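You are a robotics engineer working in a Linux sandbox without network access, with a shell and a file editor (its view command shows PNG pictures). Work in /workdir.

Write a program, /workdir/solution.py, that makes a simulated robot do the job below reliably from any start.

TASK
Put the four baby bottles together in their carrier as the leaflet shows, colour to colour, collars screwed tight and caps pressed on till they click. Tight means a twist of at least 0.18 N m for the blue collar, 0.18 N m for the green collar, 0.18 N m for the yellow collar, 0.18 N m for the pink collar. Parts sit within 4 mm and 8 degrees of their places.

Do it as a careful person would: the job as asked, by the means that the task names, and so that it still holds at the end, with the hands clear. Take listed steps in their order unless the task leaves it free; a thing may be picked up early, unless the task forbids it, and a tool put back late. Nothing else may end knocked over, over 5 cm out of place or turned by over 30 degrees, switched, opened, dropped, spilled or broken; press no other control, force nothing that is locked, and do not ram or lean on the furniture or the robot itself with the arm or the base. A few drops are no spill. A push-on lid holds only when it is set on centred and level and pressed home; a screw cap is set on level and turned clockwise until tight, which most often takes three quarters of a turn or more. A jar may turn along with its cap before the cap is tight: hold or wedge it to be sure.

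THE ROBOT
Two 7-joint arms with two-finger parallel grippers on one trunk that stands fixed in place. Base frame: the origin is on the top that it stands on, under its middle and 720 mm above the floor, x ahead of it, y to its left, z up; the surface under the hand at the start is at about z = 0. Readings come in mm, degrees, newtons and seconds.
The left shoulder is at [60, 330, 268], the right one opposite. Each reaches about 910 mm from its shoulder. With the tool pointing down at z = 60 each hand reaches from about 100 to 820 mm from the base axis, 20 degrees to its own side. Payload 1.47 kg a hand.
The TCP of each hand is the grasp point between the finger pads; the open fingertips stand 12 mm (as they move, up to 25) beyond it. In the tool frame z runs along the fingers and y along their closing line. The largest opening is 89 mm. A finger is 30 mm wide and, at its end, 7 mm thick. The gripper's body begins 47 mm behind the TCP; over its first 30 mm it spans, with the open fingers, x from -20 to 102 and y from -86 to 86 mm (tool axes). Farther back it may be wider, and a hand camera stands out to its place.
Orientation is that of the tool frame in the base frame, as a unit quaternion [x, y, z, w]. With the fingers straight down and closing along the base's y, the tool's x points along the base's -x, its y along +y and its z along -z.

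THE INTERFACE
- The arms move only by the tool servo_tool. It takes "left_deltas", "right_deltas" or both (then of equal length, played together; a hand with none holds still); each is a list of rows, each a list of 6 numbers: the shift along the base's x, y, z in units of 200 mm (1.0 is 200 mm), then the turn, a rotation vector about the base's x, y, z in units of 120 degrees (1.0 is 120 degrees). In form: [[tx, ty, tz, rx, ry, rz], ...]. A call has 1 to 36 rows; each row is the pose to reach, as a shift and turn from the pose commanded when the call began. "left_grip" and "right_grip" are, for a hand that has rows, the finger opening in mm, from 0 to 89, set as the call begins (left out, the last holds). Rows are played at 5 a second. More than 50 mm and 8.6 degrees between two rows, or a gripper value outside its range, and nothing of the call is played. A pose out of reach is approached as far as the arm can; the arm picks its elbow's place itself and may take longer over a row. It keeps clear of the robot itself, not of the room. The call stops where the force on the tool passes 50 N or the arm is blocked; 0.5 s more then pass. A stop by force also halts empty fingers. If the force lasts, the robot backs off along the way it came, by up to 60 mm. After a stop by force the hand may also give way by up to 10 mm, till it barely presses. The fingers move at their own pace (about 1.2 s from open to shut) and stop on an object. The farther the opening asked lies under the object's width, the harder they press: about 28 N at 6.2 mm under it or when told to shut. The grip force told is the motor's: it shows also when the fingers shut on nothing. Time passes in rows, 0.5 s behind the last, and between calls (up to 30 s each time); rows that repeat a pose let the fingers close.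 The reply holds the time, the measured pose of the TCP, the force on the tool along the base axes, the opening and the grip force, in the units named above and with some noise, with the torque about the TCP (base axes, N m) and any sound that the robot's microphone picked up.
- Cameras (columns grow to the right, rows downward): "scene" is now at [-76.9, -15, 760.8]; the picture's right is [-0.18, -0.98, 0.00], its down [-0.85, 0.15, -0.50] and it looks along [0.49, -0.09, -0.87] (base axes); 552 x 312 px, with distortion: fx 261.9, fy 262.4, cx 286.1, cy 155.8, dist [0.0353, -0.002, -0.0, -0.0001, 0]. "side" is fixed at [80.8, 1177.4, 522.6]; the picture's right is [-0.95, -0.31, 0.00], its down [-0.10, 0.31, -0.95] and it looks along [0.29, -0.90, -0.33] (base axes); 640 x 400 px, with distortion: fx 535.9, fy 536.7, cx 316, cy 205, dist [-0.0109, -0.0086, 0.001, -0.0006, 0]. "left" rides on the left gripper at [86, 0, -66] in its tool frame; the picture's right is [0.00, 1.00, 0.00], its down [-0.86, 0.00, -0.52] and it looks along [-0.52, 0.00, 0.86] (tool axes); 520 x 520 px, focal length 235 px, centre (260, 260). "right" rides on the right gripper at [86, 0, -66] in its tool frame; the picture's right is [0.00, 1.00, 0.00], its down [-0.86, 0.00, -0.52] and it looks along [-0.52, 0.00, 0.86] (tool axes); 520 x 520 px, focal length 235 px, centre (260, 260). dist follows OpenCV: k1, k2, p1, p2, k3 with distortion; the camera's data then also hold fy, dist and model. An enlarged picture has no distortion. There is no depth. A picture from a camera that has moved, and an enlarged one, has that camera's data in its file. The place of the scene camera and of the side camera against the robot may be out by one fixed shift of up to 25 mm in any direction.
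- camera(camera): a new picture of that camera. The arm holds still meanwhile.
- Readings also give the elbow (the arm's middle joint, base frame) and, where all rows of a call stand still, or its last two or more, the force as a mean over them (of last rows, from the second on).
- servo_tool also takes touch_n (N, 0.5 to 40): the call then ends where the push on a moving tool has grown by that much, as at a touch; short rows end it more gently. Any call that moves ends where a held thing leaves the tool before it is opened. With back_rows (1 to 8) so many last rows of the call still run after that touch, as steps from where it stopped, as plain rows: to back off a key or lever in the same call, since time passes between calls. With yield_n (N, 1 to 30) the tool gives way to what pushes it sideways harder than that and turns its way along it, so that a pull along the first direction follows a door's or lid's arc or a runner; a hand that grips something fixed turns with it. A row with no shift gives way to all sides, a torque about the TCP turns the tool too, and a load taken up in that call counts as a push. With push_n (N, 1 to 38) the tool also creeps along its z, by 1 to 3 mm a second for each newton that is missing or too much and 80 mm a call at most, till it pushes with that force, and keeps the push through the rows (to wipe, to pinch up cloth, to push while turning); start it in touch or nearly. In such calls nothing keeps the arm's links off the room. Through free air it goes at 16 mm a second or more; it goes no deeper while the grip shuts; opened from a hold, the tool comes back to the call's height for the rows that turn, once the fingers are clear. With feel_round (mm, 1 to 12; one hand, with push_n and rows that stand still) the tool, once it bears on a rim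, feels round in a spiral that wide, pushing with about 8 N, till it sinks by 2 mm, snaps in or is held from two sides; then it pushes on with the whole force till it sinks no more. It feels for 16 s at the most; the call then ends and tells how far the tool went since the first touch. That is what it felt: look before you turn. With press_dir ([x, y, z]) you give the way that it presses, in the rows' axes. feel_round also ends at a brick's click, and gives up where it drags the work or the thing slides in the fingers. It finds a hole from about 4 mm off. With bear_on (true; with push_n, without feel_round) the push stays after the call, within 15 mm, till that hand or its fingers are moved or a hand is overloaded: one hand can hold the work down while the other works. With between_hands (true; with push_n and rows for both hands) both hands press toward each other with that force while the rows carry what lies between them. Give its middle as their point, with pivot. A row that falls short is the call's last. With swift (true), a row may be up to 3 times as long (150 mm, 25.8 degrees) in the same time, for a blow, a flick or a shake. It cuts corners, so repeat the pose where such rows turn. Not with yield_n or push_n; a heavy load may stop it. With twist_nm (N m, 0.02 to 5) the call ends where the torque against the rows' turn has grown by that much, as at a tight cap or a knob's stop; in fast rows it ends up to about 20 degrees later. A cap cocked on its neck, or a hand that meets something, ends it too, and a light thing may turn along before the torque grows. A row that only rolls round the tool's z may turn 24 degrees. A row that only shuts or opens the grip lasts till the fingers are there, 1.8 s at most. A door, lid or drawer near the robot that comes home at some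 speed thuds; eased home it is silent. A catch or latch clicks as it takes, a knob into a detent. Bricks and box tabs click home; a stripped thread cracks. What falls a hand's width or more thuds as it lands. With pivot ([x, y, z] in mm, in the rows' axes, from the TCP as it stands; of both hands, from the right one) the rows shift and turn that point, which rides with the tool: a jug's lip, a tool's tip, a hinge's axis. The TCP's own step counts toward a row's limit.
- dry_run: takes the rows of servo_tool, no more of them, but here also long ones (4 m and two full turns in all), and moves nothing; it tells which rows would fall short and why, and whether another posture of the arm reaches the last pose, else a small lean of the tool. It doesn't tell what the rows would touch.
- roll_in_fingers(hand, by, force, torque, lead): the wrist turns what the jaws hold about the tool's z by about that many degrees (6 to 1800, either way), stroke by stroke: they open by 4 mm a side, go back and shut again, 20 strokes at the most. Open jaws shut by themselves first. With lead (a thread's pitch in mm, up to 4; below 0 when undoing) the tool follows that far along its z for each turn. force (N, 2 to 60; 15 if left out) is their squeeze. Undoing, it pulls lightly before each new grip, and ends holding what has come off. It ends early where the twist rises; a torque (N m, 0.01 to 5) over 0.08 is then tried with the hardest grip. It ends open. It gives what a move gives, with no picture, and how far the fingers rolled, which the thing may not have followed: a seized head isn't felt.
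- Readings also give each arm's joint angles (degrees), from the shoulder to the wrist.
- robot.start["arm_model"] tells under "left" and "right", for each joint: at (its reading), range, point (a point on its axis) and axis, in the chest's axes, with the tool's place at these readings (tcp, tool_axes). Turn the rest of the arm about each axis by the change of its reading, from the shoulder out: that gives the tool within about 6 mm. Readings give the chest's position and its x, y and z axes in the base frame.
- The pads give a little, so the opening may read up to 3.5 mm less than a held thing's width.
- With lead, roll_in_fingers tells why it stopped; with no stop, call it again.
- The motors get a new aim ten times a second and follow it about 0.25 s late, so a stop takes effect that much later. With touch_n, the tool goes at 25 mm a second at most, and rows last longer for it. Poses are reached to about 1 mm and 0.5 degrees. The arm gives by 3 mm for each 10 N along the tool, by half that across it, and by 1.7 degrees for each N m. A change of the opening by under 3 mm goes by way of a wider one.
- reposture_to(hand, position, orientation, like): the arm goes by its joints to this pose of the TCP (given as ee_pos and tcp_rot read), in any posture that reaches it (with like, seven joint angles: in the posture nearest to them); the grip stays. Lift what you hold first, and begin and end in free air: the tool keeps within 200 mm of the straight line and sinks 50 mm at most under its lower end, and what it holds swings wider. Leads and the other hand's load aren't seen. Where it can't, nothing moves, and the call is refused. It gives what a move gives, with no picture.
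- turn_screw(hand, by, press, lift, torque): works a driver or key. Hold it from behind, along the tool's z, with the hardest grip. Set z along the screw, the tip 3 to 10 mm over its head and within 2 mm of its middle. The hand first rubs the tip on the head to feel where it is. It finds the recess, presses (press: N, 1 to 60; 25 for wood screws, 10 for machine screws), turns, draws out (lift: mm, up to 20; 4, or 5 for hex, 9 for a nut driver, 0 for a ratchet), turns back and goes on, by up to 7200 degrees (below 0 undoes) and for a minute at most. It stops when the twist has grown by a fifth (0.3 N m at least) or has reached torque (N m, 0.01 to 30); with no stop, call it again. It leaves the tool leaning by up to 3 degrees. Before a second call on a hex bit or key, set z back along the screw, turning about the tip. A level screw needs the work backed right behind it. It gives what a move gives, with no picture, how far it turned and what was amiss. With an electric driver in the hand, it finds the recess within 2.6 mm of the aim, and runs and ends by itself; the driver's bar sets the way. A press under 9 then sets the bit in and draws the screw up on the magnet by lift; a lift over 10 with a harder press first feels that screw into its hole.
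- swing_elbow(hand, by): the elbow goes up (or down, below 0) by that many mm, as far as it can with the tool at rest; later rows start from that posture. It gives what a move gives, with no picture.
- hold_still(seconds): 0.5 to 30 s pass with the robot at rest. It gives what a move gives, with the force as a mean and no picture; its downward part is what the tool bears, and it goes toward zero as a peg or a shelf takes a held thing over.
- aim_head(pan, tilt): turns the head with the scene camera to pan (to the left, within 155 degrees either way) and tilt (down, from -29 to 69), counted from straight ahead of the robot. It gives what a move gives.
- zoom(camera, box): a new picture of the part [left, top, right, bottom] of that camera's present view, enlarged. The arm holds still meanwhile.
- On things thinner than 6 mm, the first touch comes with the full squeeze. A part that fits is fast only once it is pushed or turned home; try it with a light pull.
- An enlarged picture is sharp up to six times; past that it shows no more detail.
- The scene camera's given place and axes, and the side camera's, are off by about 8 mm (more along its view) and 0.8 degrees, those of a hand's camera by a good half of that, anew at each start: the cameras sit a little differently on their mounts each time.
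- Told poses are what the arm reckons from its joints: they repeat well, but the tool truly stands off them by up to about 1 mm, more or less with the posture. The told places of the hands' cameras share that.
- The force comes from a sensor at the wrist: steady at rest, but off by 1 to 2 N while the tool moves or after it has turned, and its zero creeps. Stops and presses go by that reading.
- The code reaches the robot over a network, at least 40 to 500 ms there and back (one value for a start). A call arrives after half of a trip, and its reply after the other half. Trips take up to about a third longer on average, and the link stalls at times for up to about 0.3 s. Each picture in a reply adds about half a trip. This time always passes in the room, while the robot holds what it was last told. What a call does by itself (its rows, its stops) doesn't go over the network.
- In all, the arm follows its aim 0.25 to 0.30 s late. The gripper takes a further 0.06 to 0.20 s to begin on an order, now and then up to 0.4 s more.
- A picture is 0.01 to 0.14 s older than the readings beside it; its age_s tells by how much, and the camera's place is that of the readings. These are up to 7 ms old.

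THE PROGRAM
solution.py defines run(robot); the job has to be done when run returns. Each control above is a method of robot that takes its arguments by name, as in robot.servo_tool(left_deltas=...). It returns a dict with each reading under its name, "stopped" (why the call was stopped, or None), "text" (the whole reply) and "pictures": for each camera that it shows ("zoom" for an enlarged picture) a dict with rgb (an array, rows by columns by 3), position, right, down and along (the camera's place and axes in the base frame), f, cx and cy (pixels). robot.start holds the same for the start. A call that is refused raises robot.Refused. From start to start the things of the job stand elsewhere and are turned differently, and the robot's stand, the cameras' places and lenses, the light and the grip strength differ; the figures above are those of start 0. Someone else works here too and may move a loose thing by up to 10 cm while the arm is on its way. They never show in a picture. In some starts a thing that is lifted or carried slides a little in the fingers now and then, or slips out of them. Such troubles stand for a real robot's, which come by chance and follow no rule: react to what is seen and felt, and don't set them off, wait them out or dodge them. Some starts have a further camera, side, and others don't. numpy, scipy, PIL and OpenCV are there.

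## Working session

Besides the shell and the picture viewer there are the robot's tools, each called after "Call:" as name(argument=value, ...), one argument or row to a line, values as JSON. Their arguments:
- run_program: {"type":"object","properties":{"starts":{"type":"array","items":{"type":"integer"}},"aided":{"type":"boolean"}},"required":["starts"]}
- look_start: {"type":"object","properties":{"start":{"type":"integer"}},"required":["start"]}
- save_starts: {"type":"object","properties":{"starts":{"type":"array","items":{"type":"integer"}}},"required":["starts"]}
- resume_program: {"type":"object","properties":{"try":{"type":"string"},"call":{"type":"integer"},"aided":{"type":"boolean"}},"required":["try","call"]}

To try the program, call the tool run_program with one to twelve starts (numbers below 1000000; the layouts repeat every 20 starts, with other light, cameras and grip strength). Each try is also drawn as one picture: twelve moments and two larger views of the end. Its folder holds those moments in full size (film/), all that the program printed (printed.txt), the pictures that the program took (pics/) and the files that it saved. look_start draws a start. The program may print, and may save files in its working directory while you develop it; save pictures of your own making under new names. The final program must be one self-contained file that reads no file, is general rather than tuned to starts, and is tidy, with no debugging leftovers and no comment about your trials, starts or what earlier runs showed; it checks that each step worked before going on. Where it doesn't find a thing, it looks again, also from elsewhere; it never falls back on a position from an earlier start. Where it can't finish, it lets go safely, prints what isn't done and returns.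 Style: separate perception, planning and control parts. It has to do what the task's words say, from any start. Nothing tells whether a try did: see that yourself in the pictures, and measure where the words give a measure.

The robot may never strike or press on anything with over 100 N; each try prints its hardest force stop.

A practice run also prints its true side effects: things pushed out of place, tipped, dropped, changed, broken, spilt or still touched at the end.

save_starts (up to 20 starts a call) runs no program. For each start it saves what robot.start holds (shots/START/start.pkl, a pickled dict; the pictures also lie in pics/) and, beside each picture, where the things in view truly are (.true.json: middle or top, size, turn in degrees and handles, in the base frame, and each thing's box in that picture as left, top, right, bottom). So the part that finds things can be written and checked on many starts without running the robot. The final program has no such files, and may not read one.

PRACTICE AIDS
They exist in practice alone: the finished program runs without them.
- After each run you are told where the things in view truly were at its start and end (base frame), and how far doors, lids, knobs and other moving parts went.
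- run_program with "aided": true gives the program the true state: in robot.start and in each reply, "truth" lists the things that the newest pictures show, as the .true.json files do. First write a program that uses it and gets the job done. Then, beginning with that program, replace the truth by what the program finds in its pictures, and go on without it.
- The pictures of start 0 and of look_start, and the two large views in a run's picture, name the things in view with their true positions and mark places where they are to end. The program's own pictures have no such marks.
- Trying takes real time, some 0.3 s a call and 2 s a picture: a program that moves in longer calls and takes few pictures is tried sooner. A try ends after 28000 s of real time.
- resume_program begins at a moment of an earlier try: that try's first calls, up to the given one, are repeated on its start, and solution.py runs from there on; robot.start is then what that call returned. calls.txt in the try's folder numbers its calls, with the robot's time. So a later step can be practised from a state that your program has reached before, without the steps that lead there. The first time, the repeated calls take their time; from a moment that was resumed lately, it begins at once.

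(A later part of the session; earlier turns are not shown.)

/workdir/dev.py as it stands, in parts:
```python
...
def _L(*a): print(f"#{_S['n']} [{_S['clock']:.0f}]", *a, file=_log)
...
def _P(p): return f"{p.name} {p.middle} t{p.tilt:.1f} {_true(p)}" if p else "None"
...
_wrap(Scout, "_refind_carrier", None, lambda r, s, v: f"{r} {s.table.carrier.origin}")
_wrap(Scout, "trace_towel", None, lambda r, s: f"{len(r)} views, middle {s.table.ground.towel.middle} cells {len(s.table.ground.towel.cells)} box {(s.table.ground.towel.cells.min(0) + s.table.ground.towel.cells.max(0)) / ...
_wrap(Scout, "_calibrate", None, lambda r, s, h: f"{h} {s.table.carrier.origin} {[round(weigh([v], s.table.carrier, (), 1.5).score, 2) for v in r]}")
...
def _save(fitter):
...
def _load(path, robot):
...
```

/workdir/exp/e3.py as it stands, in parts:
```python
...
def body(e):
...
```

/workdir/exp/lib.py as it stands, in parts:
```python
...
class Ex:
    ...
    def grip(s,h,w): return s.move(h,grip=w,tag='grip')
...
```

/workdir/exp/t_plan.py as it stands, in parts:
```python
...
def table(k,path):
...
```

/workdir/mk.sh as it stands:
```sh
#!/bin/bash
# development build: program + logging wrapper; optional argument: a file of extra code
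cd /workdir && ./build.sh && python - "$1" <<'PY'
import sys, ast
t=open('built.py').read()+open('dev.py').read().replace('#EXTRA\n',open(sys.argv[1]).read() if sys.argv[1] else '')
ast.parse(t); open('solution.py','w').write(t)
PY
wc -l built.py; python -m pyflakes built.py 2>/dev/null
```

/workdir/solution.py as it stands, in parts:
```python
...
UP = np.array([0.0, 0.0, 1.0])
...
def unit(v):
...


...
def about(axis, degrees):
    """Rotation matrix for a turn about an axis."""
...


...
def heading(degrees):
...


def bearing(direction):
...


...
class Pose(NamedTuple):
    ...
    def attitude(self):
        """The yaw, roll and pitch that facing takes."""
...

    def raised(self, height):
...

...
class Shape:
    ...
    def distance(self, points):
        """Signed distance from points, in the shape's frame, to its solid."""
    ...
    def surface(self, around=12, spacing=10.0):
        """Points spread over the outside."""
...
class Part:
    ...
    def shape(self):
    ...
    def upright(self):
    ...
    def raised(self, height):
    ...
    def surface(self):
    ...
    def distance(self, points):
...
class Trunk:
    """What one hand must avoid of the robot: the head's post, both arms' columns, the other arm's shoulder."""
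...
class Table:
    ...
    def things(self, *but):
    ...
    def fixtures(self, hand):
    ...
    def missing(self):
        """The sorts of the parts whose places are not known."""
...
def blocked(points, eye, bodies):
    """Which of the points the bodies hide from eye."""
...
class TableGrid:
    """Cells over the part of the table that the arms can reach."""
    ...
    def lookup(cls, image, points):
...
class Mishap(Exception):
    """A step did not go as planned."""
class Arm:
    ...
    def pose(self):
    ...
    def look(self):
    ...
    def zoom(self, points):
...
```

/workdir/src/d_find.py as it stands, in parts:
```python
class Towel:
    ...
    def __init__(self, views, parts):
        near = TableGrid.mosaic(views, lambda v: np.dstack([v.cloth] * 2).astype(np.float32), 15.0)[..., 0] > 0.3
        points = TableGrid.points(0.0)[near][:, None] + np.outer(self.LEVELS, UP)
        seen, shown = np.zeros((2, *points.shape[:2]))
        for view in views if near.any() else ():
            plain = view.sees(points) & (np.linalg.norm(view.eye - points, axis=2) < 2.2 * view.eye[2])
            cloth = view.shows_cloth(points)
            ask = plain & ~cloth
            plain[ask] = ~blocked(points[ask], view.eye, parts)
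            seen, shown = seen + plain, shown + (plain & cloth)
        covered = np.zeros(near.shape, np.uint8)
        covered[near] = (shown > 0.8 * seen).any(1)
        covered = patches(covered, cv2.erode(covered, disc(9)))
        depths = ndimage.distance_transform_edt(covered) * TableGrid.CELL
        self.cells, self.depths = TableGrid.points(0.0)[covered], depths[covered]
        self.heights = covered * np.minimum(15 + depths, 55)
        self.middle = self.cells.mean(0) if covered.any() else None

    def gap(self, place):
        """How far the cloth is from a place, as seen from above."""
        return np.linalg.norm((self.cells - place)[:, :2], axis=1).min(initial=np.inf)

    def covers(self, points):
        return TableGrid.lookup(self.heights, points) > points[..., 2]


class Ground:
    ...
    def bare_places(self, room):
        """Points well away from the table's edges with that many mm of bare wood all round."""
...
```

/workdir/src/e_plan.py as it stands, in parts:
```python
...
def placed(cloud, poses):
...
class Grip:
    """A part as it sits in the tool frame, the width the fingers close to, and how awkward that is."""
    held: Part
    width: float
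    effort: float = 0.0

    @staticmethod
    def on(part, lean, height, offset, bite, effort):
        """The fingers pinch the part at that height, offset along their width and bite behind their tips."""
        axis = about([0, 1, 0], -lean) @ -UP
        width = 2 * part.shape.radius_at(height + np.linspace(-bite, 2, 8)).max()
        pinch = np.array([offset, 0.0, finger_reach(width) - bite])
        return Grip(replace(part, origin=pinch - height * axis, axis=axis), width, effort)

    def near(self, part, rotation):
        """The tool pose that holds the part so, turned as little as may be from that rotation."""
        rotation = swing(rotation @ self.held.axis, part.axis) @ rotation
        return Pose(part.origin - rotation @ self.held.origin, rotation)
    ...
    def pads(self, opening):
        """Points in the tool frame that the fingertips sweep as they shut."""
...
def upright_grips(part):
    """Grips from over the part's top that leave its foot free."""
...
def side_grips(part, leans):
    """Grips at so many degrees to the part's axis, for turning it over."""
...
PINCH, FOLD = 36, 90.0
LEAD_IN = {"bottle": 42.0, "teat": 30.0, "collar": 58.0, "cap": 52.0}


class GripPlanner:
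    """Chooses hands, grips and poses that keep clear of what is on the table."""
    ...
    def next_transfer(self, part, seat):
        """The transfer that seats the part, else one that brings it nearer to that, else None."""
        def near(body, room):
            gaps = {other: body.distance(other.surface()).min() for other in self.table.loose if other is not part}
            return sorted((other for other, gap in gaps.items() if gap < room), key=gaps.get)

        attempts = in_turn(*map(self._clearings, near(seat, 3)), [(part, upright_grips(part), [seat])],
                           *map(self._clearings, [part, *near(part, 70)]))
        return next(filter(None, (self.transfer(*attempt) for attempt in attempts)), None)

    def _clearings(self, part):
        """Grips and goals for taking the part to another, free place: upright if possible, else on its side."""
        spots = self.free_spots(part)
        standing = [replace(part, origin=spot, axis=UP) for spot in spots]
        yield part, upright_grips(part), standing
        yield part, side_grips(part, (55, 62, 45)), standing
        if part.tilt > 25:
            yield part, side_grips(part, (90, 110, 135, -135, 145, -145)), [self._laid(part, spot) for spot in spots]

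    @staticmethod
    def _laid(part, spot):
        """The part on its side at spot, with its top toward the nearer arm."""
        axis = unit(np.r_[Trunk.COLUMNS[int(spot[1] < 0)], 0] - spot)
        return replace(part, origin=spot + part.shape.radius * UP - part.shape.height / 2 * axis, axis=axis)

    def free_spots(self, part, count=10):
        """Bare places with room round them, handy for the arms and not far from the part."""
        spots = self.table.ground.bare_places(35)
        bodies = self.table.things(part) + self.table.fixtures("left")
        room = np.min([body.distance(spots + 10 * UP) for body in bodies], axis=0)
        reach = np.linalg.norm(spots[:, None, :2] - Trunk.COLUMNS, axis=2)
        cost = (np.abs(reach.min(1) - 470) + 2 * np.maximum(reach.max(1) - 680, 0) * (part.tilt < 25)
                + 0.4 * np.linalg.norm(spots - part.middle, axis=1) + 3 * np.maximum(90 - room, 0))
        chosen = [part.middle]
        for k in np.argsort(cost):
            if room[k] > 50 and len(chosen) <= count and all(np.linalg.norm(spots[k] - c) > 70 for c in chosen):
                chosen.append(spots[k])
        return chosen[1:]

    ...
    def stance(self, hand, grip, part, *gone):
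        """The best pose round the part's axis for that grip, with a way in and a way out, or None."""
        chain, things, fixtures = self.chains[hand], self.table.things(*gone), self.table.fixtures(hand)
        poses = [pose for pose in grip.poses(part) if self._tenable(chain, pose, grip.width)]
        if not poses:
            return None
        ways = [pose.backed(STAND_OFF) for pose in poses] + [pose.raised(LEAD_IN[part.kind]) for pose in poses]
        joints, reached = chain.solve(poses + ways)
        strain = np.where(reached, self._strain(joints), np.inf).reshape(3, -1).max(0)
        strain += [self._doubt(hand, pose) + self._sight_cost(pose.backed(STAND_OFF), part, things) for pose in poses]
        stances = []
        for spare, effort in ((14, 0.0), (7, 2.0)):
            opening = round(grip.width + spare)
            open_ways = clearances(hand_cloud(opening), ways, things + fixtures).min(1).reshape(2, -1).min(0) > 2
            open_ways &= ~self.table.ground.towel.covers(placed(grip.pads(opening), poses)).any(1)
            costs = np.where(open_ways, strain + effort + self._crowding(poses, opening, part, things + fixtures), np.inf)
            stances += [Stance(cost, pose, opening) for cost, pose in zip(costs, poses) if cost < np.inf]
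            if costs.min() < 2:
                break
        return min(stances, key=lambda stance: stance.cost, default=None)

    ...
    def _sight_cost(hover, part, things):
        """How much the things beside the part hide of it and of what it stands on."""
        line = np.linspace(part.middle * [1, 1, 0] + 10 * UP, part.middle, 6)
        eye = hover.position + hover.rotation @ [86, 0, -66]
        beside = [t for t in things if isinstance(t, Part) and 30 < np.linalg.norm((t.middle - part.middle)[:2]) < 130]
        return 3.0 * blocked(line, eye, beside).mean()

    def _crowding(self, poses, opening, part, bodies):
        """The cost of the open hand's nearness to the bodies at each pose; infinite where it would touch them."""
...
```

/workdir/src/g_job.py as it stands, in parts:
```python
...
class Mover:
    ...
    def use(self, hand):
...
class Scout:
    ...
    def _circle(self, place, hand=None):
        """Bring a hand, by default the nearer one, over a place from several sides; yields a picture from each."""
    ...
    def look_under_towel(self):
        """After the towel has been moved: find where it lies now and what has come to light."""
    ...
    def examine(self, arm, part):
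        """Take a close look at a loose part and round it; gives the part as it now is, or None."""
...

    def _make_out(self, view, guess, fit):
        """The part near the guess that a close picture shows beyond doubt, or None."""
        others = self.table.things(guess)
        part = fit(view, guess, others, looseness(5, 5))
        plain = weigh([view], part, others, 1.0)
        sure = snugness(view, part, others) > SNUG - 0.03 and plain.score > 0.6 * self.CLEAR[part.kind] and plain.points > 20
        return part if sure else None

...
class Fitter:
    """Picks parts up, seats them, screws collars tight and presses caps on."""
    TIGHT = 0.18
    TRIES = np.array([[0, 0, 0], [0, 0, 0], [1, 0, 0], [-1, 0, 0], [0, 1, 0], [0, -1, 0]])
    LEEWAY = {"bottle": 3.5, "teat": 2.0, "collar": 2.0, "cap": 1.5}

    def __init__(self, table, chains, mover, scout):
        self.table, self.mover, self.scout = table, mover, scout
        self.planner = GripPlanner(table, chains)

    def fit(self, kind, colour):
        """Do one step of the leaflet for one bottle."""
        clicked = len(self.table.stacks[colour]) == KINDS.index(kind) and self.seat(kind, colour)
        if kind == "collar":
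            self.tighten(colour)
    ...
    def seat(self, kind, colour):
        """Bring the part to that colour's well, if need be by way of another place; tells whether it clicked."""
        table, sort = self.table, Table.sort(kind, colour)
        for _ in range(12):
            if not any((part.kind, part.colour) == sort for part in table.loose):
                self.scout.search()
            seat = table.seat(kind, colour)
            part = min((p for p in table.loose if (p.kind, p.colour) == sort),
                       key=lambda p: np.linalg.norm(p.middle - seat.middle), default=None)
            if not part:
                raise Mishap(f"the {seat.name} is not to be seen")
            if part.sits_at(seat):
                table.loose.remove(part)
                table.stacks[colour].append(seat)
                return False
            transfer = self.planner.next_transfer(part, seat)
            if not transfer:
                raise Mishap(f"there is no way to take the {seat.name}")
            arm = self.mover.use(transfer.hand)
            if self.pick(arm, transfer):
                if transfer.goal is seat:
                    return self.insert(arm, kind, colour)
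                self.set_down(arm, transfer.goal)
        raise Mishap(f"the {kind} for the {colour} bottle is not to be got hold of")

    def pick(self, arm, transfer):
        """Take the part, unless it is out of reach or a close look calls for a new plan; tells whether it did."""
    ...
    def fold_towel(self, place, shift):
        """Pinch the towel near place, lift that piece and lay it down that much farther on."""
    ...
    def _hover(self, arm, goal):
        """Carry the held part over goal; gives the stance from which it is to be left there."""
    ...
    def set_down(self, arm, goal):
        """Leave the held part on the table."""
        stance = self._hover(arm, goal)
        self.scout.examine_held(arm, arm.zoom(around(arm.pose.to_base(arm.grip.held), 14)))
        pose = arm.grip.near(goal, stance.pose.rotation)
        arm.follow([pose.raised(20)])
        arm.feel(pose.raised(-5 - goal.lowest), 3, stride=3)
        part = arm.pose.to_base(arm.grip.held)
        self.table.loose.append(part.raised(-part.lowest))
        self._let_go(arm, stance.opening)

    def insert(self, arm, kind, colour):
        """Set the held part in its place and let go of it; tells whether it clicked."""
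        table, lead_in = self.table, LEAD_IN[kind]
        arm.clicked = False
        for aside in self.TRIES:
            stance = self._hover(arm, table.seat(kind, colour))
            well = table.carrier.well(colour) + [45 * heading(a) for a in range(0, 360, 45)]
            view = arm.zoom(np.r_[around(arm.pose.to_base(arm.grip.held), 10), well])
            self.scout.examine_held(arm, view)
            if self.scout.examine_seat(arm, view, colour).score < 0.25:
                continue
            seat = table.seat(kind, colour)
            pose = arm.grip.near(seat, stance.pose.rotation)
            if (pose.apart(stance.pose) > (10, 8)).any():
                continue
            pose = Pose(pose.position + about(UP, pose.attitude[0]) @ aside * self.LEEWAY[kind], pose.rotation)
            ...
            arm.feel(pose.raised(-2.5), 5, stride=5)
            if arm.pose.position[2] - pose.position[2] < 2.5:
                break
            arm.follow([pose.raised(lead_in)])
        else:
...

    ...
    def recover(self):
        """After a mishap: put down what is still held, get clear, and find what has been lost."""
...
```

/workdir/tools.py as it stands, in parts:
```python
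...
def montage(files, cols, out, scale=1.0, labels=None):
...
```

```bash
cd /workdir && cp -r src exp/src_before_ctx5 && python - <<'E'
import re
def sub(f,a,b,n=1):
    t=open(f).read(); assert t.count(a)>=1,(f,a); open(f,'w').write(t.replace(a,b) if n==0 else t.replace(a,b,n))
f='src/d_find.py'
sub(f,'''        self.heights = covered * np.minimum(15 + depths, 55)
        self.middle = self.cells.mean(0) if covered.any() else None

    def gap(self, place):
        """How far the cloth is from a place, as seen from above."""
        return np.linalg.norm((self.cells - place)[:, :2], axis=1).min(initial=np.inf)
''','''        self.heights = covered * np.minimum(15 + depths, 55)
        self.gaps = ndimage.distance_transform_edt(~covered) * TableGrid.CELL + (0 if covered.any() else 1e3)
        self.middle = self.cells.mean(0) if covered.any() else None

    def gap(self, points):
        """How far the cloth is from each point, as seen from above."""
        return TableGrid.lookup(self.gaps, points)

    def touches(self, part):
        return self.gap(part.surface()).min() < 8
''')
f='src/e_plan.py'
sub(f,'''        attempts = in_turn(*map(self._clearings, near(seat, 3)), [(part, upright_grips(part), [seat])],
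                           *map(self._clearings, [part, *near(part, 70)]))
''','''        direct = [] if self.table.ground.towel.touches(part) else [(part, upright_grips(part), [seat])]
        attempts = in_turn(*map(self._clearings, near(seat, 3)), direct, *map(self._clearings, [part, *near(part, 70)]))
''')
sub(f,'''        """Grips and goals for taking the part to another, free place: upright if possible, else on its side."""
        spots = self.free_spots(part)
        standing = [replace(part, origin=spot, axis=UP) for spot in spots]
        yield part, upright_grips(part), standing
        yield part, side_grips(part, (55, 62, 45)), standing
        if part.tilt > 25:
            yield part, side_grips(part, (90, 110, 135, -135, 145, -145)), [self._laid(part, spot) for spot in spots]

    @staticmethod
    def _laid(part, spot):
        """The part on its side at spot, with its top toward the nearer arm."""
        axis = unit(np.r_[Trunk.COLUMNS[int(spot[1] < 0)], 0] - spot)
        return replace(part, origin=spot + part.shape.radius * UP - part.shape.height / 2 * axis, axis=axis)
''','''        """Grips and goals for taking the part to another, free place: upright if possible, else nearly so, else on its side."""
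        spots = self.free_spots(part)
        standing = [self._tilted(part, spot, 0) for spot in spots]
        yield part, upright_grips(part), standing
        yield part, side_grips(part, (55, 62, 45)), standing
        if part.tilt > 25:
            teetering = [self._tilted(part, spot, RIGHTS_ITSELF[part.kind], turn) for spot in spots[:4] for turn in (0, 180)]
            yield part, side_grips(part, (50, 58, 66, 42)), teetering
            lying = [self._tilted(part, spot, LIES_AT[part.kind]) for spot in spots]
            yield part, side_grips(part, (90, 110, 135, -135, 145, -145)), lying

    @staticmethod
    def _tilted(part, spot, tilt, turn=0):
        """The part on the table at spot, tilted toward the nearer arm or by a turn off that direction."""
        toward = heading(bearing(Trunk.COLUMNS[int(spot[1] < 0)] - spot[:2]) + turn)
        axis = about(np.cross(UP, toward), tilt) @ UP
        part = replace(part, origin=spot - part.shape.height / 2 * axis, axis=axis)
        return part.raised(-part.lowest)
''')
sub(f,'''        """Bare places with room round them, handy for the arms and not far from the part."""
        spots = self.table.ground.bare_places(35)
        bodies = self.table.things(part) + self.table.fixtures("left")
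        room = np.min([body.distance(spots + 10 * UP) for body in bodies], axis=0)
        reach = np.linalg.norm(spots[:, None, :2] - Trunk.COLUMNS, axis=2)
        cost = (np.abs(reach.min(1) - 470) + 2 * np.maximum(reach.max(1) - 680, 0) * (part.tilt < 25)
                + 0.4 * np.linalg.norm(spots - part.middle, axis=1) + 3 * np.maximum(90 - room, 0))
''','''        """Bare places with room round them, handy for the arms; close by for a part that may drag the towel along."""
        spots, towel = self.table.ground.bare_places(35), self.table.ground.towel
        bodies = self.table.things(part) + self.table.fixtures("left")
        room = np.min([towel.gap(spots)] + [body.distance(spots + 10 * UP) for body in bodies], axis=0)
        reach = np.linalg.norm(spots[:, None, :2] - Trunk.COLUMNS, axis=2)
        way = np.linalg.norm(spots - part.middle, axis=1)
        if towel.touches(part):
            cost = way + np.linalg.norm(spots - towel.middle, axis=1) + 2 * np.maximum(70 - room, 0)
        else:
            cost = (np.abs(reach.min(1) - 470) + 2 * np.maximum(reach.max(1) - 680, 0) * (part.tilt < 25)
                    + 0.4 * way + 3 * np.maximum(90 - room, 0))
''')
sub(f,'''LEAD_IN = {"bottle": 42.0, "teat": 30.0, "collar": 58.0, "cap": 52.0}
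''','''LEAD_IN = {"bottle": 42.0, "teat": 30.0, "collar": 58.0, "cap": 52.0}
RIGHTS_ITSELF = {"bottle": 8, "teat": 22, "collar": 35, "cap": 20}
LIES_AT = {"bottle": 90, "teat": 110, "collar": 90, "cap": 102}
''')
sub(f,'''            open_ways &= ~self.table.ground.towel.covers(placed(grip.pads(opening), poses)).any(1)
            costs = np.where(open_ways, strain + effort + self._crowding(poses, opening, part, things + fixtures), np.inf)
''','''            effort += 20 * self.table.ground.towel.covers(placed(grip.pads(opening), poses)).mean(1)
            costs = np.where(open_ways, strain + effort + self._crowding(poses, opening, part, things + fixtures), np.inf)
''')
sub(f,'''    @staticmethod
    def _sight_cost(hover, part, things):
        """How much the things beside the part hide of it and of what it stands on."""
''','''    def _sight_cost(self, hover, part, things):
        """How much the things beside the part, and the towel, hide of it and of what it stands on."""
''')
sub(f,'''        return 3.0 * blocked(line, eye, beside).mean()
''','''        veiled = self.table.ground.towel.covers(part.middle + np.outer(range(10, 70, 10), unit(eye - part.middle)))
        return 3.0 * (blocked(line, eye, beside).mean() + veiled.mean())
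''')
f='src/g_job.py'
sub(f,'''                self.set_down(arm, transfer.goal)
''','''                self.set_down(arm, transfer.goal)
                if table.ground.towel.touches(transfer.part):
                    self.scout.look_under_towel()
''')
sub(f,'''        self.table.loose.append(part.raised(-part.lowest))
''','''        part = part.upright() if part.tilt < 45 else part
        self.table.loose.append(part.raised(-part.lowest))
''')
sub(f,'''            if arm.pose.position[2] - pose.position[2] < 2.5:
''','''            if arm.pose.position[2] - pose.position[2] < self.NEARLY_IN[kind]:
''')
sub(f,'''    LEEWAY = {"bottle": 3.5, "teat": 2.0, "collar": 2.0, "cap": 1.5}
''','''    LEEWAY = {"bottle": 3.5, "teat": 2.0, "collar": 2.0, "cap": 1.5}
    NEARLY_IN = {"bottle": 8.0, "teat": 4.0, "collar": 4.0, "cap": 3.5}
''')
sub(f,'''            if not transfer:
                raise Mishap(f"there is no way to take the {seat.name}")
''','''            if not transfer:
                self.scout.inspect(part)
                raise Mishap(f"there is no way to take the {seat.name}")
''')
sub(f,'''    def _make_out(self, view, guess, fit):
''','''    def inspect(self, part):
        """Go and look at a loose part from above, in case it lies otherwise than was thought."""
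        for arm, _ in islice(self._circle(part.middle), self.random.integers(3), None):
            return self.examine(arm, part)

    def _make_out(self, view, guess, fit):
''')
sub('dev.py','''f"{len(r)} views, middle {s.table.ground.towel.middle} cells {len(s.table.ground.towel.cells)} box {(s.table.ground.towel.cells.min(0) + s.table.ground.towel.cells.max(0)) / 2}")''','''f"{len(r)} views, middle {s.table.ground.towel.middle} cells {len(s.table.ground.towel.cells)} touching {[p.name for p in s.table.loose if s.table.ground.towel.touches(p)]}")''')
E
cat > exp/e9.py <<'E'
def _watch(fitter, place):
    robot = fitter.mover.arms["right"].robot
    eye = np.array([-77, -15, 761.0]); d = place - eye
    r = robot.aim_head(pan=bearing(d), tilt=float(np.degrees(np.arctan2(-d[2], np.hypot(*d[:2])))))
    h, w = robot.start["pictures"]["scene"]["rgb"].shape[:2]
    robot.zoom(camera="scene", box=[w / 2 - 55, h / 2 - 60, w / 2 + 65, h / 2 + 45])
_sd = Fitter.set_down
def _set_down(s, arm, goal):
    _watch(s, arm.pose.position * [1, 1, 0] + [0, -30, 30]); arm.look()
    s._hover(arm, goal)
    _watch(s, arm.pose.position * [1, 1, 0] + [0, -30, 30]); arm.look()
    _sd(s, arm, goal)
Fitter.set_down = _set_down
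def assemble(table, fitter):
    home = table.ground.towel.middle
    for k in range(3):
        _save(fitter)
        towel = table.ground.towel
        if table.missing():
            worth = np.linalg.norm(towel.cells - home, axis=1) - 0.6 * np.linalg.norm(towel.cells - table.carrier.middle, axis=1)
            place = towel.cells[worth.argmax()]
            fitter.fold_towel(place, 50 * unit(home - place))
        else:
            near = min(table.loose, key=lambda p: towel.gap(p.surface()).min())
            _L("NEAR", _P(near), towel.gap(near.surface()).min())
            if not towel.touches(near): break
            transfer = fitter.planner.next_transfer(near, table.seat(near.kind, near.colour if near.kind != "teat" else "blue"))
            if not transfer: break
            arm = fitter.mover.use(transfer.hand)
            try:
                if fitter.pick(arm, transfer):
                    fitter.set_down(arm, transfer.goal); fitter.scout.look_under_towel()
            except Mishap: fitter.recover()
        _L("SHIFT", table.ground.towel.middle - home)
E
./mk.sh exp/e9.py
cat > exp/pl9.py <<'E'
import sys; sys.path.insert(0,'/workdir')
import os; os.chdir('/tmp')
import importlib.util, numpy as np, time
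spec=importlib.util.spec_from_file_location('solution','/workdir/solution.py'); S=importlib.util.module_from_spec(spec); sys.modules['solution']=S; spec.loader.exec_module(S)
import glob
from scipy import ndimage
for run in sys.argv[1:]:
    f=S._load(sorted(glob.glob(f'/workdir/runs/{run}/state_*.pkl'))[0],None); t=f.table; tw=t.ground.towel
    if not hasattr(tw,'gaps'): tw.gaps=ndimage.distance_transform_edt(tw.heights==0)*4.0
    for p in t.loose:
        if tw.gap(p.surface()).min()<30:
            t0=time.time(); tr=f.planner.next_transfer(p,t.seat(p.kind,p.colour))
            print(run,p.name,p.middle,'gap',tw.gap(p.surface()).min(),'towel',tw.middle,tr and (tr.hand,tr.pick.pose.attitude.round(),round(tr.pick.cost,1),tr.pick.opening,tr.goal.middle,tw.covers(S.placed(tr.grip.pads(tr.pick.opening),[tr.pick.pose])).mean().round(2)),round(time.time()-t0,1))
E
python exp/pl9.py 018_start{22,24,30,33,39}
```

```text
2259 built.py
018_start22 pink collar [ 429.6 -515.3    9.9] gap 0.0 towel [ 471.2 -591.8    0. ] ('right', array([130.,  -1., -20.]), np.float64(3.4), 63, array([ 360. , -516. ,    9.5]), np.float64(0.03)) 1.7
018_start24 yellow cap [ 440.1 -428.5   24. ] gap 0.0 towel [ 434.4 -560.6    0. ] ('right', array([120.,  -0.,   2.]), np.float64(0.1), 63, array([ 360., -468.,   23.]), np.float64(0.0)) 0.2
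018_start30 pink collar [ 444.2 -583.6   11.2] gap 0.0 towel [ 520.8 -640.8    0. ] ('right', array([158.,   1.,   0.]), np.float64(1.4), 63, array([ 384. , -636. ,    9.5]), np.float64(0.07)) 0.2
018_start33 green collar [ 535.3 -446.8   11.4] gap 0.0 towel [ 542.8 -564.     0. ] ('right', array([132.,   1.,   3.]), np.float64(1.4), 63, array([ 456. , -468. ,    9.5]), np.float64(0.04)) 0.2
018_start39 yellow collar [ 399.  -603.3   10.1] gap 22.627416997969522 towel [ 526.9 -649.4    0. ] ('right', array([143.,   1.,  -1.]), np.float64(0.0), 63, array([ 372.6, -109.9,  121.5]), np.float64(0.0)) 0.2
```

Call:
run_program(
  starts=[22,24,30,32,33,39],
  aided=true,
)

```text
start 22: the program ran to its end; ended at 224 s after 161 calls; force stops 0; side effects: none; picture: runs/019_start22/film.png
truly, at the start (base frame, mm): bottle carrier middle [325.0, -22.0, 15.0], turned -90.0 degrees; blue baby bottle middle [379.0, 285.0, 63.0], turned -105.0 degrees; rubber teat middle [533.0, 426.0, 22.0], turned -51.0 degrees; green baby bottle middle [485.0, 358.0, 55.0], turned 95.0 degrees; rubber teat middle [191.0, 139.0, 22.0], turned -27.0 degrees; yellow baby bottle middle [388.0, 461.0, 55.0], turned -75.0 degrees; rubber teat middle [219.0, 381.0, 30.0], turned 90.0 degrees; pink baby bottle middle [302.0, 381.0, 63.0], turned -90.0 degrees; rubber teat middle [60.0, 183.0, 22.0], turned -100.0 degrees; blue collar middle [237.0, -257.0, 18.0], turned 90.0 degrees; blue bottle cap middle [223.0, -147.0, 23.0], turned -81.0 degrees; green collar middle [453.0, -433.0, 14.0], turned 14.0 degrees; green bottle cap middle [511.0, -268.0, 23.0], turned 158.0 degrees; yellow collar middle [323.0, -348.0, 18.0], turned -97.0 degrees; yellow bottle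 cap middle [441.0, -38.0, 23.0], turned -104.0 degrees; pink collar middle [429.0, -515.0, 10.0], turned 49.0 degrees
truly, at the end (base frame, mm): bottle carrier middle [325.0, -22.0, 15.0], turned -90.0 degrees; blue baby bottle middle [379.0, 285.0, 63.0], turned -105.0 degrees; rubber teat middle [533.0, 426.0, 22.0], turned -51.0 degrees; green baby bottle middle [485.0, 358.0, 55.0], turned 95.0 degrees; rubber teat middle [191.0, 139.0, 22.0], turned -27.0 degrees; yellow baby bottle middle [388.0, 461.0, 55.0], turned -75.0 degrees; rubber teat middle [219.0, 381.0, 30.0], turned 90.0 degrees; pink baby bottle middle [302.0, 381.0, 63.0], turned -90.0 degrees; rubber teat middle [60.0, 183.0, 22.0], turned -100.0 degrees; blue collar middle [237.0, -257.0, 18.0], turned 90.0 degrees; blue bottle cap middle [223.0, -147.0, 23.0], turned -81.0 degrees; green collar middle [453.0, -433.0, 14.0], turned 14.0 degrees; green bottle cap middle [511.0, -268.0, 23.0], turned 158.0 degrees; yellow collar middle [323.0, -348.0, 18.0], turned -97.0 degrees; yellow bottle cap middle [441.0, -38.0, 23.0], turned -104.0 degrees; pink collar middle [264.0, -587.0, 10.0], turned 33.0 degrees
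Not done: bottle of the blue bottle, bottle of the green bottle, bottle of the yellow bottle, bottle of the pink bottle, teat of the blue bottle, teat of the green bottle, teat of the yellow bottle, teat of the pink bottle, collar of the blue bottle, collar of the green bottle, collar of the yellow bottle, collar of the pink bottle, cap of the blue bottle, cap of the green bottle, cap of the yellow bottle, cap of the pink bottle
calls 161 pics 54 clock 224 real 398 cpu 24 MB 448 cpus 2

start 24: the program ran to its end; ended at 271 s after 234 calls; force stops 0; side effects: red towel was pushed out of place; picture: runs/019_start24/film.png
truly, at the start (base frame, mm): bottle carrier middle [257.0, 41.0, 15.0], turned -92.0 degrees; blue baby bottle middle [483.0, 328.0, 26.0], turned -96.0 degrees; rubber teat middle [134.0, 189.0, 22.0], turned -175.0 degrees; green baby bottle middle [401.0, 120.0, 55.0], turned 175.0 degrees; rubber teat middle [361.0, 190.0, 22.0], turned 119.0 degrees; yellow baby bottle middle [383.0, 450.0, 63.0], turned -63.0 degrees; rubber teat middle [187.0, 433.0, 30.0], turned 90.0 degrees; pink baby bottle middle [270.0, 433.0, 63.0], turned -90.0 degrees; rubber teat middle [377.0, 288.0, 30.0], turned 97.0 degrees; blue collar middle [387.0, -284.0, 18.0], turned 4.0 degrees; blue bottle cap middle [385.0, 1.0, 23.0], turned -99.0 degrees; green collar middle [269.0, -302.0, 18.0], turned 0.0 degrees; green bottle cap middle [254.0, -374.0, 31.0], turned -88.0 degrees; yellow collar middle [187.0, -373.0, 18.0], turned 90.0 degrees; yellow bottle cap middle [441.0, -429.0, 24.0], turned 72.0 degrees; pink collar middle [178.0, -471.0, 10.0], turned 157.0 degrees
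truly, at the end (base frame, mm): bottle carrier middle [257.0, 41.0, 15.0], turned -92.0 degrees; blue baby bottle middle [483.0, 328.0, 26.0], turned -96.0 degrees; rubber teat middle [134.0, 189.0, 22.0], turned -175.0 degrees; green baby bottle middle [401.0, 120.0, 55.0], turned 175.0 degrees; rubber teat middle [361.0, 190.0, 22.0], turned 119.0 degrees; yellow baby bottle middle [383.0, 450.0, 63.0], turned -63.0 degrees; rubber teat middle [187.0, 433.0, 30.0], turned 90.0 degrees; pink baby bottle middle [270.0, 433.0, 63.0], turned -90.0 degrees; rubber teat middle [377.0, 288.0, 30.0], turned 97.0 degrees; blue collar middle [387.0, -284.0, 18.0], turned 4.0 degrees; blue bottle cap middle [385.0, 1.0, 23.0], turned -99.0 degrees; green collar middle [269.0, -302.0, 18.0], turned 0.0 degrees; green bottle cap middle [254.0, -374.0, 31.0], turned -88.0 degrees; yellow collar middle [187.0, -373.0, 18.0], turned 90.0 degrees; yellow bottle cap middle [239.0, -540.0, 23.0], turned 71.0 degrees; pink collar middle [178.0, -471.0, 10.0], turned 157.0 degrees
Not done: bottle of the blue bottle, bottle of the green bottle, bottle of the yellow bottle, bottle of the pink bottle, teat of the blue bottle, teat of the green bottle, teat of the yellow bottle, teat of the pink bottle, collar of the blue bottle, collar of the green bottle, collar of the yellow bottle, collar of the pink bottle, cap of the blue bottle, cap of the green bottle, cap of the yellow bottle, cap of the pink bottle
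calls 234 pics 81 clock 271 real 538 cpu 28 MB 495 cpus 2

start 30: the program ran to its end; ended at 215 s after 138 calls; force stops 0; side effects: none; picture: runs/019_start30/film.png
truly, at the start (base frame, mm): bottle carrier middle [365.0, -70.0, 15.0], turned -89.0 degrees; blue baby bottle middle [485.0, 66.0, 55.0], turned 39.0 degrees; rubber teat middle [180.0, 203.0, 22.0], turned 164.0 degrees; green baby bottle middle [471.0, -180.0, 55.0], turned -154.0 degrees; rubber teat middle [641.0, 259.0, 22.0], turned -38.0 degrees; yellow baby bottle middle [480.0, 346.0, 63.0], turned -89.0 degrees; rubber teat middle [527.0, 182.0, 18.0], turned -92.0 degrees; pink baby bottle middle [370.0, 333.0, 63.0], turned -90.0 degrees; rubber teat middle [216.0, 67.0, 22.0], turned 125.0 degrees; blue collar middle [287.0, -307.0, 18.0], turned 90.0 degrees; blue bottle cap middle [358.0, -391.0, 31.0], turned 153.0 degrees; green collar middle [418.0, -288.0, 18.0], turned -49.0 degrees; green bottle cap middle [464.0, -29.0, 23.0], turned 61.0 degrees; yellow collar middle [256.0, -205.0, 10.0], turned -52.0 degrees; yellow bottle cap middle [439.0, -490.0, 31.0], turned 68.0 degrees; pink collar middle [443.0, -584.0, 11.0], turned 85.0 degrees
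truly, at the end (base frame, mm): bottle carrier middle [365.0, -70.0, 15.0], turned -89.0 degrees; blue baby bottle middle [485.0, 66.0, 55.0], turned 39.0 degrees; rubber teat middle [180.0, 203.0, 22.0], turned 164.0 degrees; green baby bottle middle [471.0, -180.0, 55.0], turned -154.0 degrees; rubber teat middle [641.0, 259.0, 22.0], turned -38.0 degrees; yellow baby bottle middle [480.0, 346.0, 63.0], turned -89.0 degrees; rubber teat middle [527.0, 182.0, 18.0], turned -92.0 degrees; pink baby bottle middle [370.0, 333.0, 63.0], turned -90.0 degrees; rubber teat middle [216.0, 67.0, 22.0], turned 125.0 degrees; blue collar middle [287.0, -307.0, 18.0], turned 90.0 degrees; blue bottle cap middle [358.0, -391.0, 31.0], turned 153.0 degrees; green collar middle [418.0, -288.0, 18.0], turned -49.0 degrees; green bottle cap middle [464.0, -29.0, 23.0], turned 61.0 degrees; yellow collar middle [256.0, -205.0, 10.0], turned -52.0 degrees; yellow bottle cap middle [439.0, -490.0, 31.0], turned 68.0 degrees; pink collar middle [383.0, -636.0, 10.0], turned 62.0 degrees
Not done: bottle of the blue bottle, bottle of the green bottle, bottle of the yellow bottle, bottle of the pink bottle, teat of the blue bottle, teat of the green bottle, teat of the yellow bottle, teat of the pink bottle, collar of the blue bottle, collar of the green bottle, collar of the yellow bottle, collar of the pink bottle, cap of the blue bottle, cap of the green bottle, cap of the yellow bottle, cap of the pink bottle
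calls 138 pics 43 clock 215 real 333 cpu 19 MB 450 cpus 2

start 32: the program ran to its end; ended at 184 s after 129 calls; force stops 0; side effects: none; picture: runs/019_start32/film.png
truly, at the start (base frame, mm): bottle carrier middle [297.0, -37.0, 15.0], turned -91.0 degrees; blue baby bottle middle [438.0, 16.0, 55.0], turned -12.0 degrees; rubber teat middle [436.0, 233.0, 30.0], turned 14.0 degrees; green baby bottle middle [422.0, 304.0, 63.0], turned -14.0 degrees; rubber teat middle [364.0, 489.0, 22.0], turned 179.0 degrees; yellow baby bottle middle [529.0, 419.0, 55.0], turned -20.0 degrees; rubber teat middle [237.0, 383.0, 30.0], turned 90.0 degrees; pink baby bottle middle [72.0, 194.0, 55.0], turned -43.0 degrees; rubber teat middle [425.0, 476.0, 22.0], turned -94.0 degrees; blue collar middle [424.0, -61.0, 10.0], turned -104.0 degrees; blue bottle cap middle [519.0, -222.0, 23.0], turned 176.0 degrees; green collar middle [532.0, -419.0, 10.0], turned 126.0 degrees; green bottle cap middle [412.0, -156.0, 23.0], turned -20.0 degrees; yellow collar middle [346.0, -408.0, 18.0], turned -135.0 degrees; yellow bottle cap middle [482.0, -334.0, 23.0], turned 72.0 degrees; pink collar middle [378.0, -539.0, 10.0], turned 77.0 degrees
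truly, at the end (base frame, mm): bottle carrier middle [297.0, -37.0, 15.0], turned -91.0 degrees; blue baby bottle middle [438.0, 16.0, 55.0], turned -12.0 degrees; rubber teat middle [436.0, 233.0, 30.0], turned 14.0 degrees; green baby bottle middle [422.0, 304.0, 63.0], turned -14.0 degrees; rubber teat middle [364.0, 489.0, 22.0], turned 179.0 degrees; yellow baby bottle middle [529.0, 419.0, 55.0], turned -20.0 degrees; rubber teat middle [237.0, 383.0, 30.0], turned 90.0 degrees; pink baby bottle middle [72.0, 194.0, 55.0], turned -43.0 degrees; blue collar middle [424.0, -61.0, 10.0], turned -104.0 degrees; blue bottle cap middle [519.0, -222.0, 23.0], turned 176.0 degrees; green collar middle [532.0, -419.0, 10.0], turned 126.0 degrees; green bottle cap middle [412.0, -156.0, 23.0], turned -20.0 degrees; yellow collar middle [346.0, -408.0, 18.0], turned -135.0 degrees; yellow bottle cap middle [482.0, -334.0, 23.0], turned 72.0 degrees; pink collar middle [311.0, -564.0, 10.0], turned 56.0 degrees; pink bottle cap middle [411.0, -247.0, 31.0], turned 42.0 degrees
Not done: bottle of the blue bottle, bottle of the green bottle, bottle of the yellow bottle, bottle of the pink bottle, teat of the blue bottle, teat of the green bottle, teat of the yellow bottle, teat of the pink bottle, collar of the blue bottle, collar of the green bottle, collar of the yellow bottle, collar of the pink bottle, cap of the blue bottle, cap of the green bottle, cap of the yellow bottle, cap of the pink bottle
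calls 129 pics 43 clock 184 real 295 cpu 18 MB 428 cpus 2

start 33: the program ran to its end; ended at 297 s after 185 calls; force stops 0; side effects: red towel was pushed out of place; picture: runs/019_start33/film.png
truly, at the start (base frame, mm): bottle carrier middle [359.0, 13.0, 15.0], turned -90.0 degrees; blue baby bottle middle [486.0, 24.0, 55.0], turned 62.0 degrees; rubber teat middle [366.0, 336.0, 30.0], turned 91.0 degrees; green baby bottle middle [438.0, 398.0, 63.0], turned 9.0 degrees; rubber teat middle [482.0, 320.0, 30.0], turned -94.0 degrees; yellow baby bottle middle [631.0, 323.0, 55.0], turned -98.0 degrees; rubber teat middle [282.0, 417.0, 30.0], turned 91.0 degrees; pink baby bottle middle [365.0, 419.0, 63.0], turned -89.0 degrees; rubber teat middle [185.0, 368.0, 22.0], turned 7.0 degrees; blue collar middle [287.0, -207.0, 18.0], turned 90.0 degrees; blue bottle cap middle [385.0, -214.0, 31.0], turned -39.0 degrees; green collar middle [535.0, -447.0, 13.0], turned -136.0 degrees; green bottle cap middle [476.0, -127.0, 23.0], turned -149.0 degrees; yellow collar middle [581.0, -205.0, 10.0], turned -125.0 degrees; yellow bottle cap middle [369.0, -365.0, 31.0], turned -72.0 degrees; pink collar middle [187.0, -120.0, 10.0], turned -113.0 degrees
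truly, at the end (base frame, mm): bottle carrier middle [359.0, 13.0, 15.0], turned -90.0 degrees; blue baby bottle middle [486.0, 24.0, 55.0], turned 62.0 degrees; rubber teat middle [366.0, 336.0, 30.0], turned 91.0 degrees; green baby bottle middle [438.0, 398.0, 63.0], turned 9.0 degrees; rubber teat middle [482.0, 320.0, 30.0], turned -94.0 degrees; yellow baby bottle middle [631.0, 323.0, 55.0], turned -98.0 degrees; rubber teat middle [282.0, 417.0, 30.0], turned 91.0 degrees; pink baby bottle middle [365.0, 419.0, 63.0], turned -89.0 degrees; rubber teat middle [185.0, 368.0, 22.0], turned 7.0 degrees; blue collar middle [287.0, -207.0, 18.0], turned 90.0 degrees; blue bottle cap middle [385.0, -214.0, 31.0], turned -39.0 degrees; green collar middle [458.0, -469.0, 22.0], turned 92.0 degrees; green bottle cap middle [476.0, -127.0, 23.0], turned -149.0 degrees; yellow collar middle [581.0, -205.0, 10.0], turned -125.0 degrees; yellow bottle cap middle [369.0, -365.0, 31.0], turned -72.0 degrees; pink collar middle [187.0, -120.0, 10.0], turned -113.0 degrees
Not done: bottle of the blue bottle, bottle of the green bottle, bottle of the yellow bottle, bottle of the pink bottle, teat of the blue bottle, teat of the green bottle, teat of the yellow bottle, teat of the pink bottle, collar of the blue bottle, collar of the green bottle, collar of the yellow bottle, collar of the pink bottle, cap of the blue bottle, cap of the green bottle, cap of the yellow bottle, cap of the pink bottle
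calls 185 pics 64 clock 297 real 554 cpu 31 MB 447 cpus 2

start 39: the program ran to its end; ended at 248 s after 158 calls; force stops 0; side effects: none; picture: runs/019_start39/film.png
truly, at the start (base frame, mm): bottle carrier middle [370.0, -70.0, 15.0], turned -90.0 degrees; blue baby bottle middle [456.0, 207.0, 63.0], turned 145.0 degrees; rubber teat middle [574.0, 402.0, 22.0], turned -95.0 degrees; green baby bottle middle [480.0, -61.0, 55.0], turned -98.0 degrees; rubber teat middle [558.0, 265.0, 22.0], turned 38.0 degrees; yellow baby bottle middle [232.0, 65.0, 55.0], turned 104.0 degrees; rubber teat middle [173.0, 135.0, 22.0], turned 108.0 degrees; pink baby bottle middle [370.0, 333.0, 63.0], turned -90.0 degrees; rubber teat middle [462.0, 71.0, 22.0], turned -93.0 degrees; blue collar middle [486.0, -276.0, 15.0], turned -23.0 degrees; blue bottle cap middle [563.0, -329.0, 23.0], turned -5.0 degrees; green collar middle [416.0, -468.0, 18.0], turned 4.0 degrees; green bottle cap middle [262.0, -229.0, 23.0], turned 97.0 degrees; yellow collar middle [399.0, -603.0, 10.0], turned 83.0 degrees; yellow bottle cap middle [374.0, -277.0, 31.0], turned 1.0 degrees; pink bottle cap middle [509.0, -464.0, 27.0], turned 67.0 degrees
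truly, at the end (base frame, mm): bottle carrier middle [370.0, -70.0, 15.0], turned -90.0 degrees; blue baby bottle middle [456.0, 207.0, 63.0], turned 145.0 degrees; rubber teat middle [574.0, 402.0, 22.0], turned -95.0 degrees; green baby bottle middle [480.0, -61.0, 55.0], turned -98.0 degrees; rubber teat middle [558.0, 265.0, 22.0], turned 38.0 degrees; yellow baby bottle middle [232.0, 65.0, 55.0], turned 104.0 degrees; rubber teat middle [173.0, 135.0, 22.0], turned 108.0 degrees; pink baby bottle middle [370.0, 333.0, 63.0], turned -90.0 degrees; rubber teat middle [462.0, 71.0, 22.0], turned -93.0 degrees; blue collar middle [486.0, -276.0, 15.0], turned -23.0 degrees; blue bottle cap middle [563.0, -329.0, 23.0], turned -5.0 degrees; green collar middle [416.0, -468.0, 18.0], turned 4.0 degrees; green bottle cap middle [262.0, -229.0, 23.0], turned 97.0 degrees; yellow collar middle [399.0, -603.0, 10.0], turned 83.0 degrees; yellow bottle cap middle [374.0, -277.0, 31.0], turned 1.0 degrees; pink collar middle [579.0, -568.0, 13.0], turned 78.0 degrees
Not done: bottle of the blue bottle, bottle of the green bottle, bottle of the yellow bottle, bottle of the pink bottle, teat of the blue bottle, teat of the green bottle, teat of the yellow bottle, teat of the pink bottle, collar of the blue bottle, collar of the green bottle, collar of the yellow bottle, collar of the pink bottle, cap of the blue bottle, cap of the green bottle, cap of the yellow bottle, cap of the pink bottle
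calls 158 pics 44 clock 248 real 548 cpu 15 MB 517 cpus 2
```

```bash
cd /workdir && for s in 22 24 30 32 33 39; do echo == $s; grep "NEAR\|SHIFT\|fold ->\|MISHAP\|next_tr\|Error" runs/019_start$s/log.txt | sed 's/  */ /g' | cut -c1-150; done; ls runs/019_start24/pics | tail -45 | tr '\n' ' '
```

```text
== 22
#89 [115] NEAR pink collar [ 429.1 -514.9 9.9] t0.9 ERR [ 0.1 0.1 -0.1] tilt 0 0.0
#89 [115] next_transfer -> right pink collar [ 429.1 -514.9 9.9] t0.9 ERR [ 0.1 0.1 -0.1] tilt 0 lean 0 cost 6.9 open 63 goal [ 336. -540. 9.5] t0
#124 [170] SHIFT [-22. 1. 0.]
#124 [170] NEAR pink collar [ 336.4 -540.4 9.5] t0.0 ERR [ 0.4 -0.4 -0.5] tilt 0 0.0
#124 [170] next_transfer -> right pink collar [ 336.4 -540.4 9.5] t0.0 ERR [ 0.4 -0.4 -0.5] tilt 0 lean 10 cost 5.0 open 63 goal [ 264. -588. 9.5] t0
#159 [219] SHIFT [-18.4 -0.5 0. ]
#159 [219] NEAR green collar [ 453.5 -433.4 14.9] t9.6 ERR [ 0.5 -0.4 0.9] tilt 12 49.47726750741192
== 24
#127 [133] NEAR yellow cap [ 440.2 -428.5 23.8] t1.9 ERR [-0.8 0.5 -0.2] tilt 2 0.0
#127 [133] next_transfer -> right yellow cap [ 440.2 -428.5 23.8] t1.9 ERR [-0.8 0.5 -0.2] tilt 2 lean 0 cost 0.1 open 63 goal [ 360. -468. 23.] t0
#162 [184] SHIFT [-11.6 9.4 0. ]
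#162 [184] NEAR yellow cap [ 360. -468. 23.] t0.0 ERR [-0. -0. 0.] tilt 0 0.0
#162 [184] next_transfer -> right yellow cap [ 360. -468. 23.] t0.0 ERR [-0. -0. 0.] tilt 0 lean 0 cost 0.0 open 63 goal [ 312. -516. 23.] t0
#197 [225] SHIFT [-33.6 -2.3 0. ]
#197 [225] NEAR yellow cap [ 312.4 -516.4 23. ] t0.0 ERR [ 1.4 -0.4 0. ] tilt 0 0.0
#197 [225] next_transfer -> right yellow cap [ 312.4 -516.4 23. ] t0.0 ERR [ 1.4 -0.4 0. ] tilt 0 lean 0 cost 0.1 open 63 goal [ 240. -540. 23.] t0
#232 [266] SHIFT [-71.5 -23.5 0. ]
== 30
#98 [144] NEAR pink collar [ 444.5 -583.8 10.8] t2.0 ERR [ 1.5 0.2 -0.2] tilt 2 0.0
#98 [144] next_transfer -> right pink collar [ 444.5 -583.8 10.8] t2.0 ERR [ 1.5 0.2 -0.2] tilt 2 lean -10 cost 1.4 open 63 goal [ 384. -636. 9.5] t0
#133 [206] SHIFT [-0.1 -0.7 0. ]
#133 [206] NEAR pink collar [ 383.5 -635.9 9.5] t0.0 ERR [ 0.5 0.1 -0.5] tilt 0 32.0
== 32
#92 [123] NEAR pink collar [ 378.4 -540.5 10.1] t1.3 ERR [ 0.4 -1.5 0.1] tilt 0 4.0
#92 [123] next_transfer -> right pink collar [ 378.4 -540.5 10.1] t1.3 ERR [ 0.4 -1.5 0.1] tilt 0 lean 0 cost 0.0 open 63 goal [ 312. -564. 9.5] t0
#127 [177] SHIFT [-0.1 -0.5 0. ]
#127 [177] NEAR green collar [ 531.1 -419.3 9.7] t0.6 ERR [-0.9 -0.3 -0.3] tilt 0 36.0
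== 33
#127 [180] NEAR green collar [ 536.3 -447. 11.9] t2.6 ERR [ 1.3 -0. -1.1] tilt 8 0.0
#127 [180] next_transfer -> right green collar [ 536.3 -447. 11.9] t2.6 ERR [ 1.3 -0. -1.1] tilt 8 lean 0 cost 0.9 open 63 goal [ 456. -468. 9.5] t0
#136 [216] MISHAP the green collar is not in the fingers, which stand at 2 mm
#141 [222] SHIFT [0. 0. 0.]
#141 [222] NEAR green collar [ 534.3 -443.3 10.8] t3.0 ERR [ 0.3 -1.3 -0.2] tilt 4 0.0
#141 [222] next_transfer -> right green collar [ 534.3 -443.3 10.8] t3.0 ERR [ 0.3 -1.3 -0.2] tilt 4 lean 0 cost 0.9 open 63 goal [ 456. -468. 9.5] t0
#176 [275] SHIFT [-56.2 4.7 0. ]
#176 [275] NEAR green collar [ 456. -468.2 9.5] t0.0 ERR [ -2. 0.8 -12.5] tilt 3 0.0
#176 [275] next_transfer -> right green collar [ 456. -468.2 9.5] t0.0 ERR [ -2. 0.8 -12.5] tilt 3 lean 20 cost 10.2 open 56 goal [ 528. -372. 9.5] t0
#180 [284] SHIFT [-56.2 4.7 0. ]
== 39
#90 [124] fold -> right [ 556. -524. 24.2] [158.6 0. 0. ]
#114 [170] SHIFT [ 4.4 -2.6 0. ]
#114 [170] fold -> right [ 588. -544. 24.2] [127.9 0. 0. ]
#135 [205] SHIFT [9.8 4.8 0. ]
#135 [205] fold -> right [ 596. -524. 24.2] [100.1 0. 0. ]
#156 [242] SHIFT [ 8.1 -6.4 0. ]
185_right.png 188_zoom.json 188_zoom.png 189_right.json 189_right.png 196_zoom.json 196_zoom.png 197_right.json 197_right.png 201_zoom.json 201_zoom.png 202_right.json 202_right.png 205_zoom.json 205_zoom.png 213_right.json 213_right.png 216_right.json 216_right.png 220_right.json 220_right.png 223_right.json 223_right.png 226_zoom.json 226_zoom.png 227_right.json 227_right.png 234_zoom.json 234_zoom.png 235_right.json 235_right.png 239_zoom.json 239_zoom.png 240_right.json 240_right.png 243_zoom.json 243_zoom.png 251_right.json 251_right.png 254_right.json 254_right.png 258_right.json 258_right.png 261_right.json 261_right.png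 
```

```bash
cd /workdir && cat > pw <<'E'
#!/usr/bin/env python
# pw RUN from to [filter] [RUN from to filter]...: saved pictures by file number -> view/a.png
import sys,glob,os
sys.path.insert(0,'/workdir'); import tools, numpy as np, cv2
from PIL import Image
a=sys.argv[1:]; ims=[];lab=[]
while a:
    run,lo,hi,flt=a[:4]; a=a[4:]
    for f in sorted(glob.glob(f'/workdir/runs/{run}/pics/*.png'),key=lambda f:int(os.path.basename(f).split('_')[0])):
        n=int(os.path.basename(f).split('_')[0])
        if int(lo)<=n<=int(hi) and (flt=='-' or flt in f):
            im=np.array(Image.open(f).convert('RGB')); s=360/max(im.shape[:2]); ims.append(cv2.resize(im,None,fx=s,fy=s,interpolation=cv2.INTER_AREA)); lab.append(f'{run[-2:]} #{n}')
print(lab); tools.montage(ims[:16],4,'/workdir/view/a.png',1,lab[:16])
E
chmod +x pw; ls runs/019_start24/pics | grep png | awk -F_ '$1>140 && $1<200' | tr '\n' ' '; ./pw 019_start24 148 185 -
```

```text
142_right.png 145_right.png 149_zoom.png 150_right.png 157_zoom.png 158_right.png 162_zoom.png 163_right.png 167_zoom.png 175_right.png 178_right.png 181_right.png 185_right.png 188_zoom.png 189_right.png 196_zoom.png 197_right.png ['24 #149', '24 #150', '24 #157', '24 #158', '24 #162', '24 #163', '24 #167', '24 #175', '24 #178', '24 #181', '24 #185']
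```

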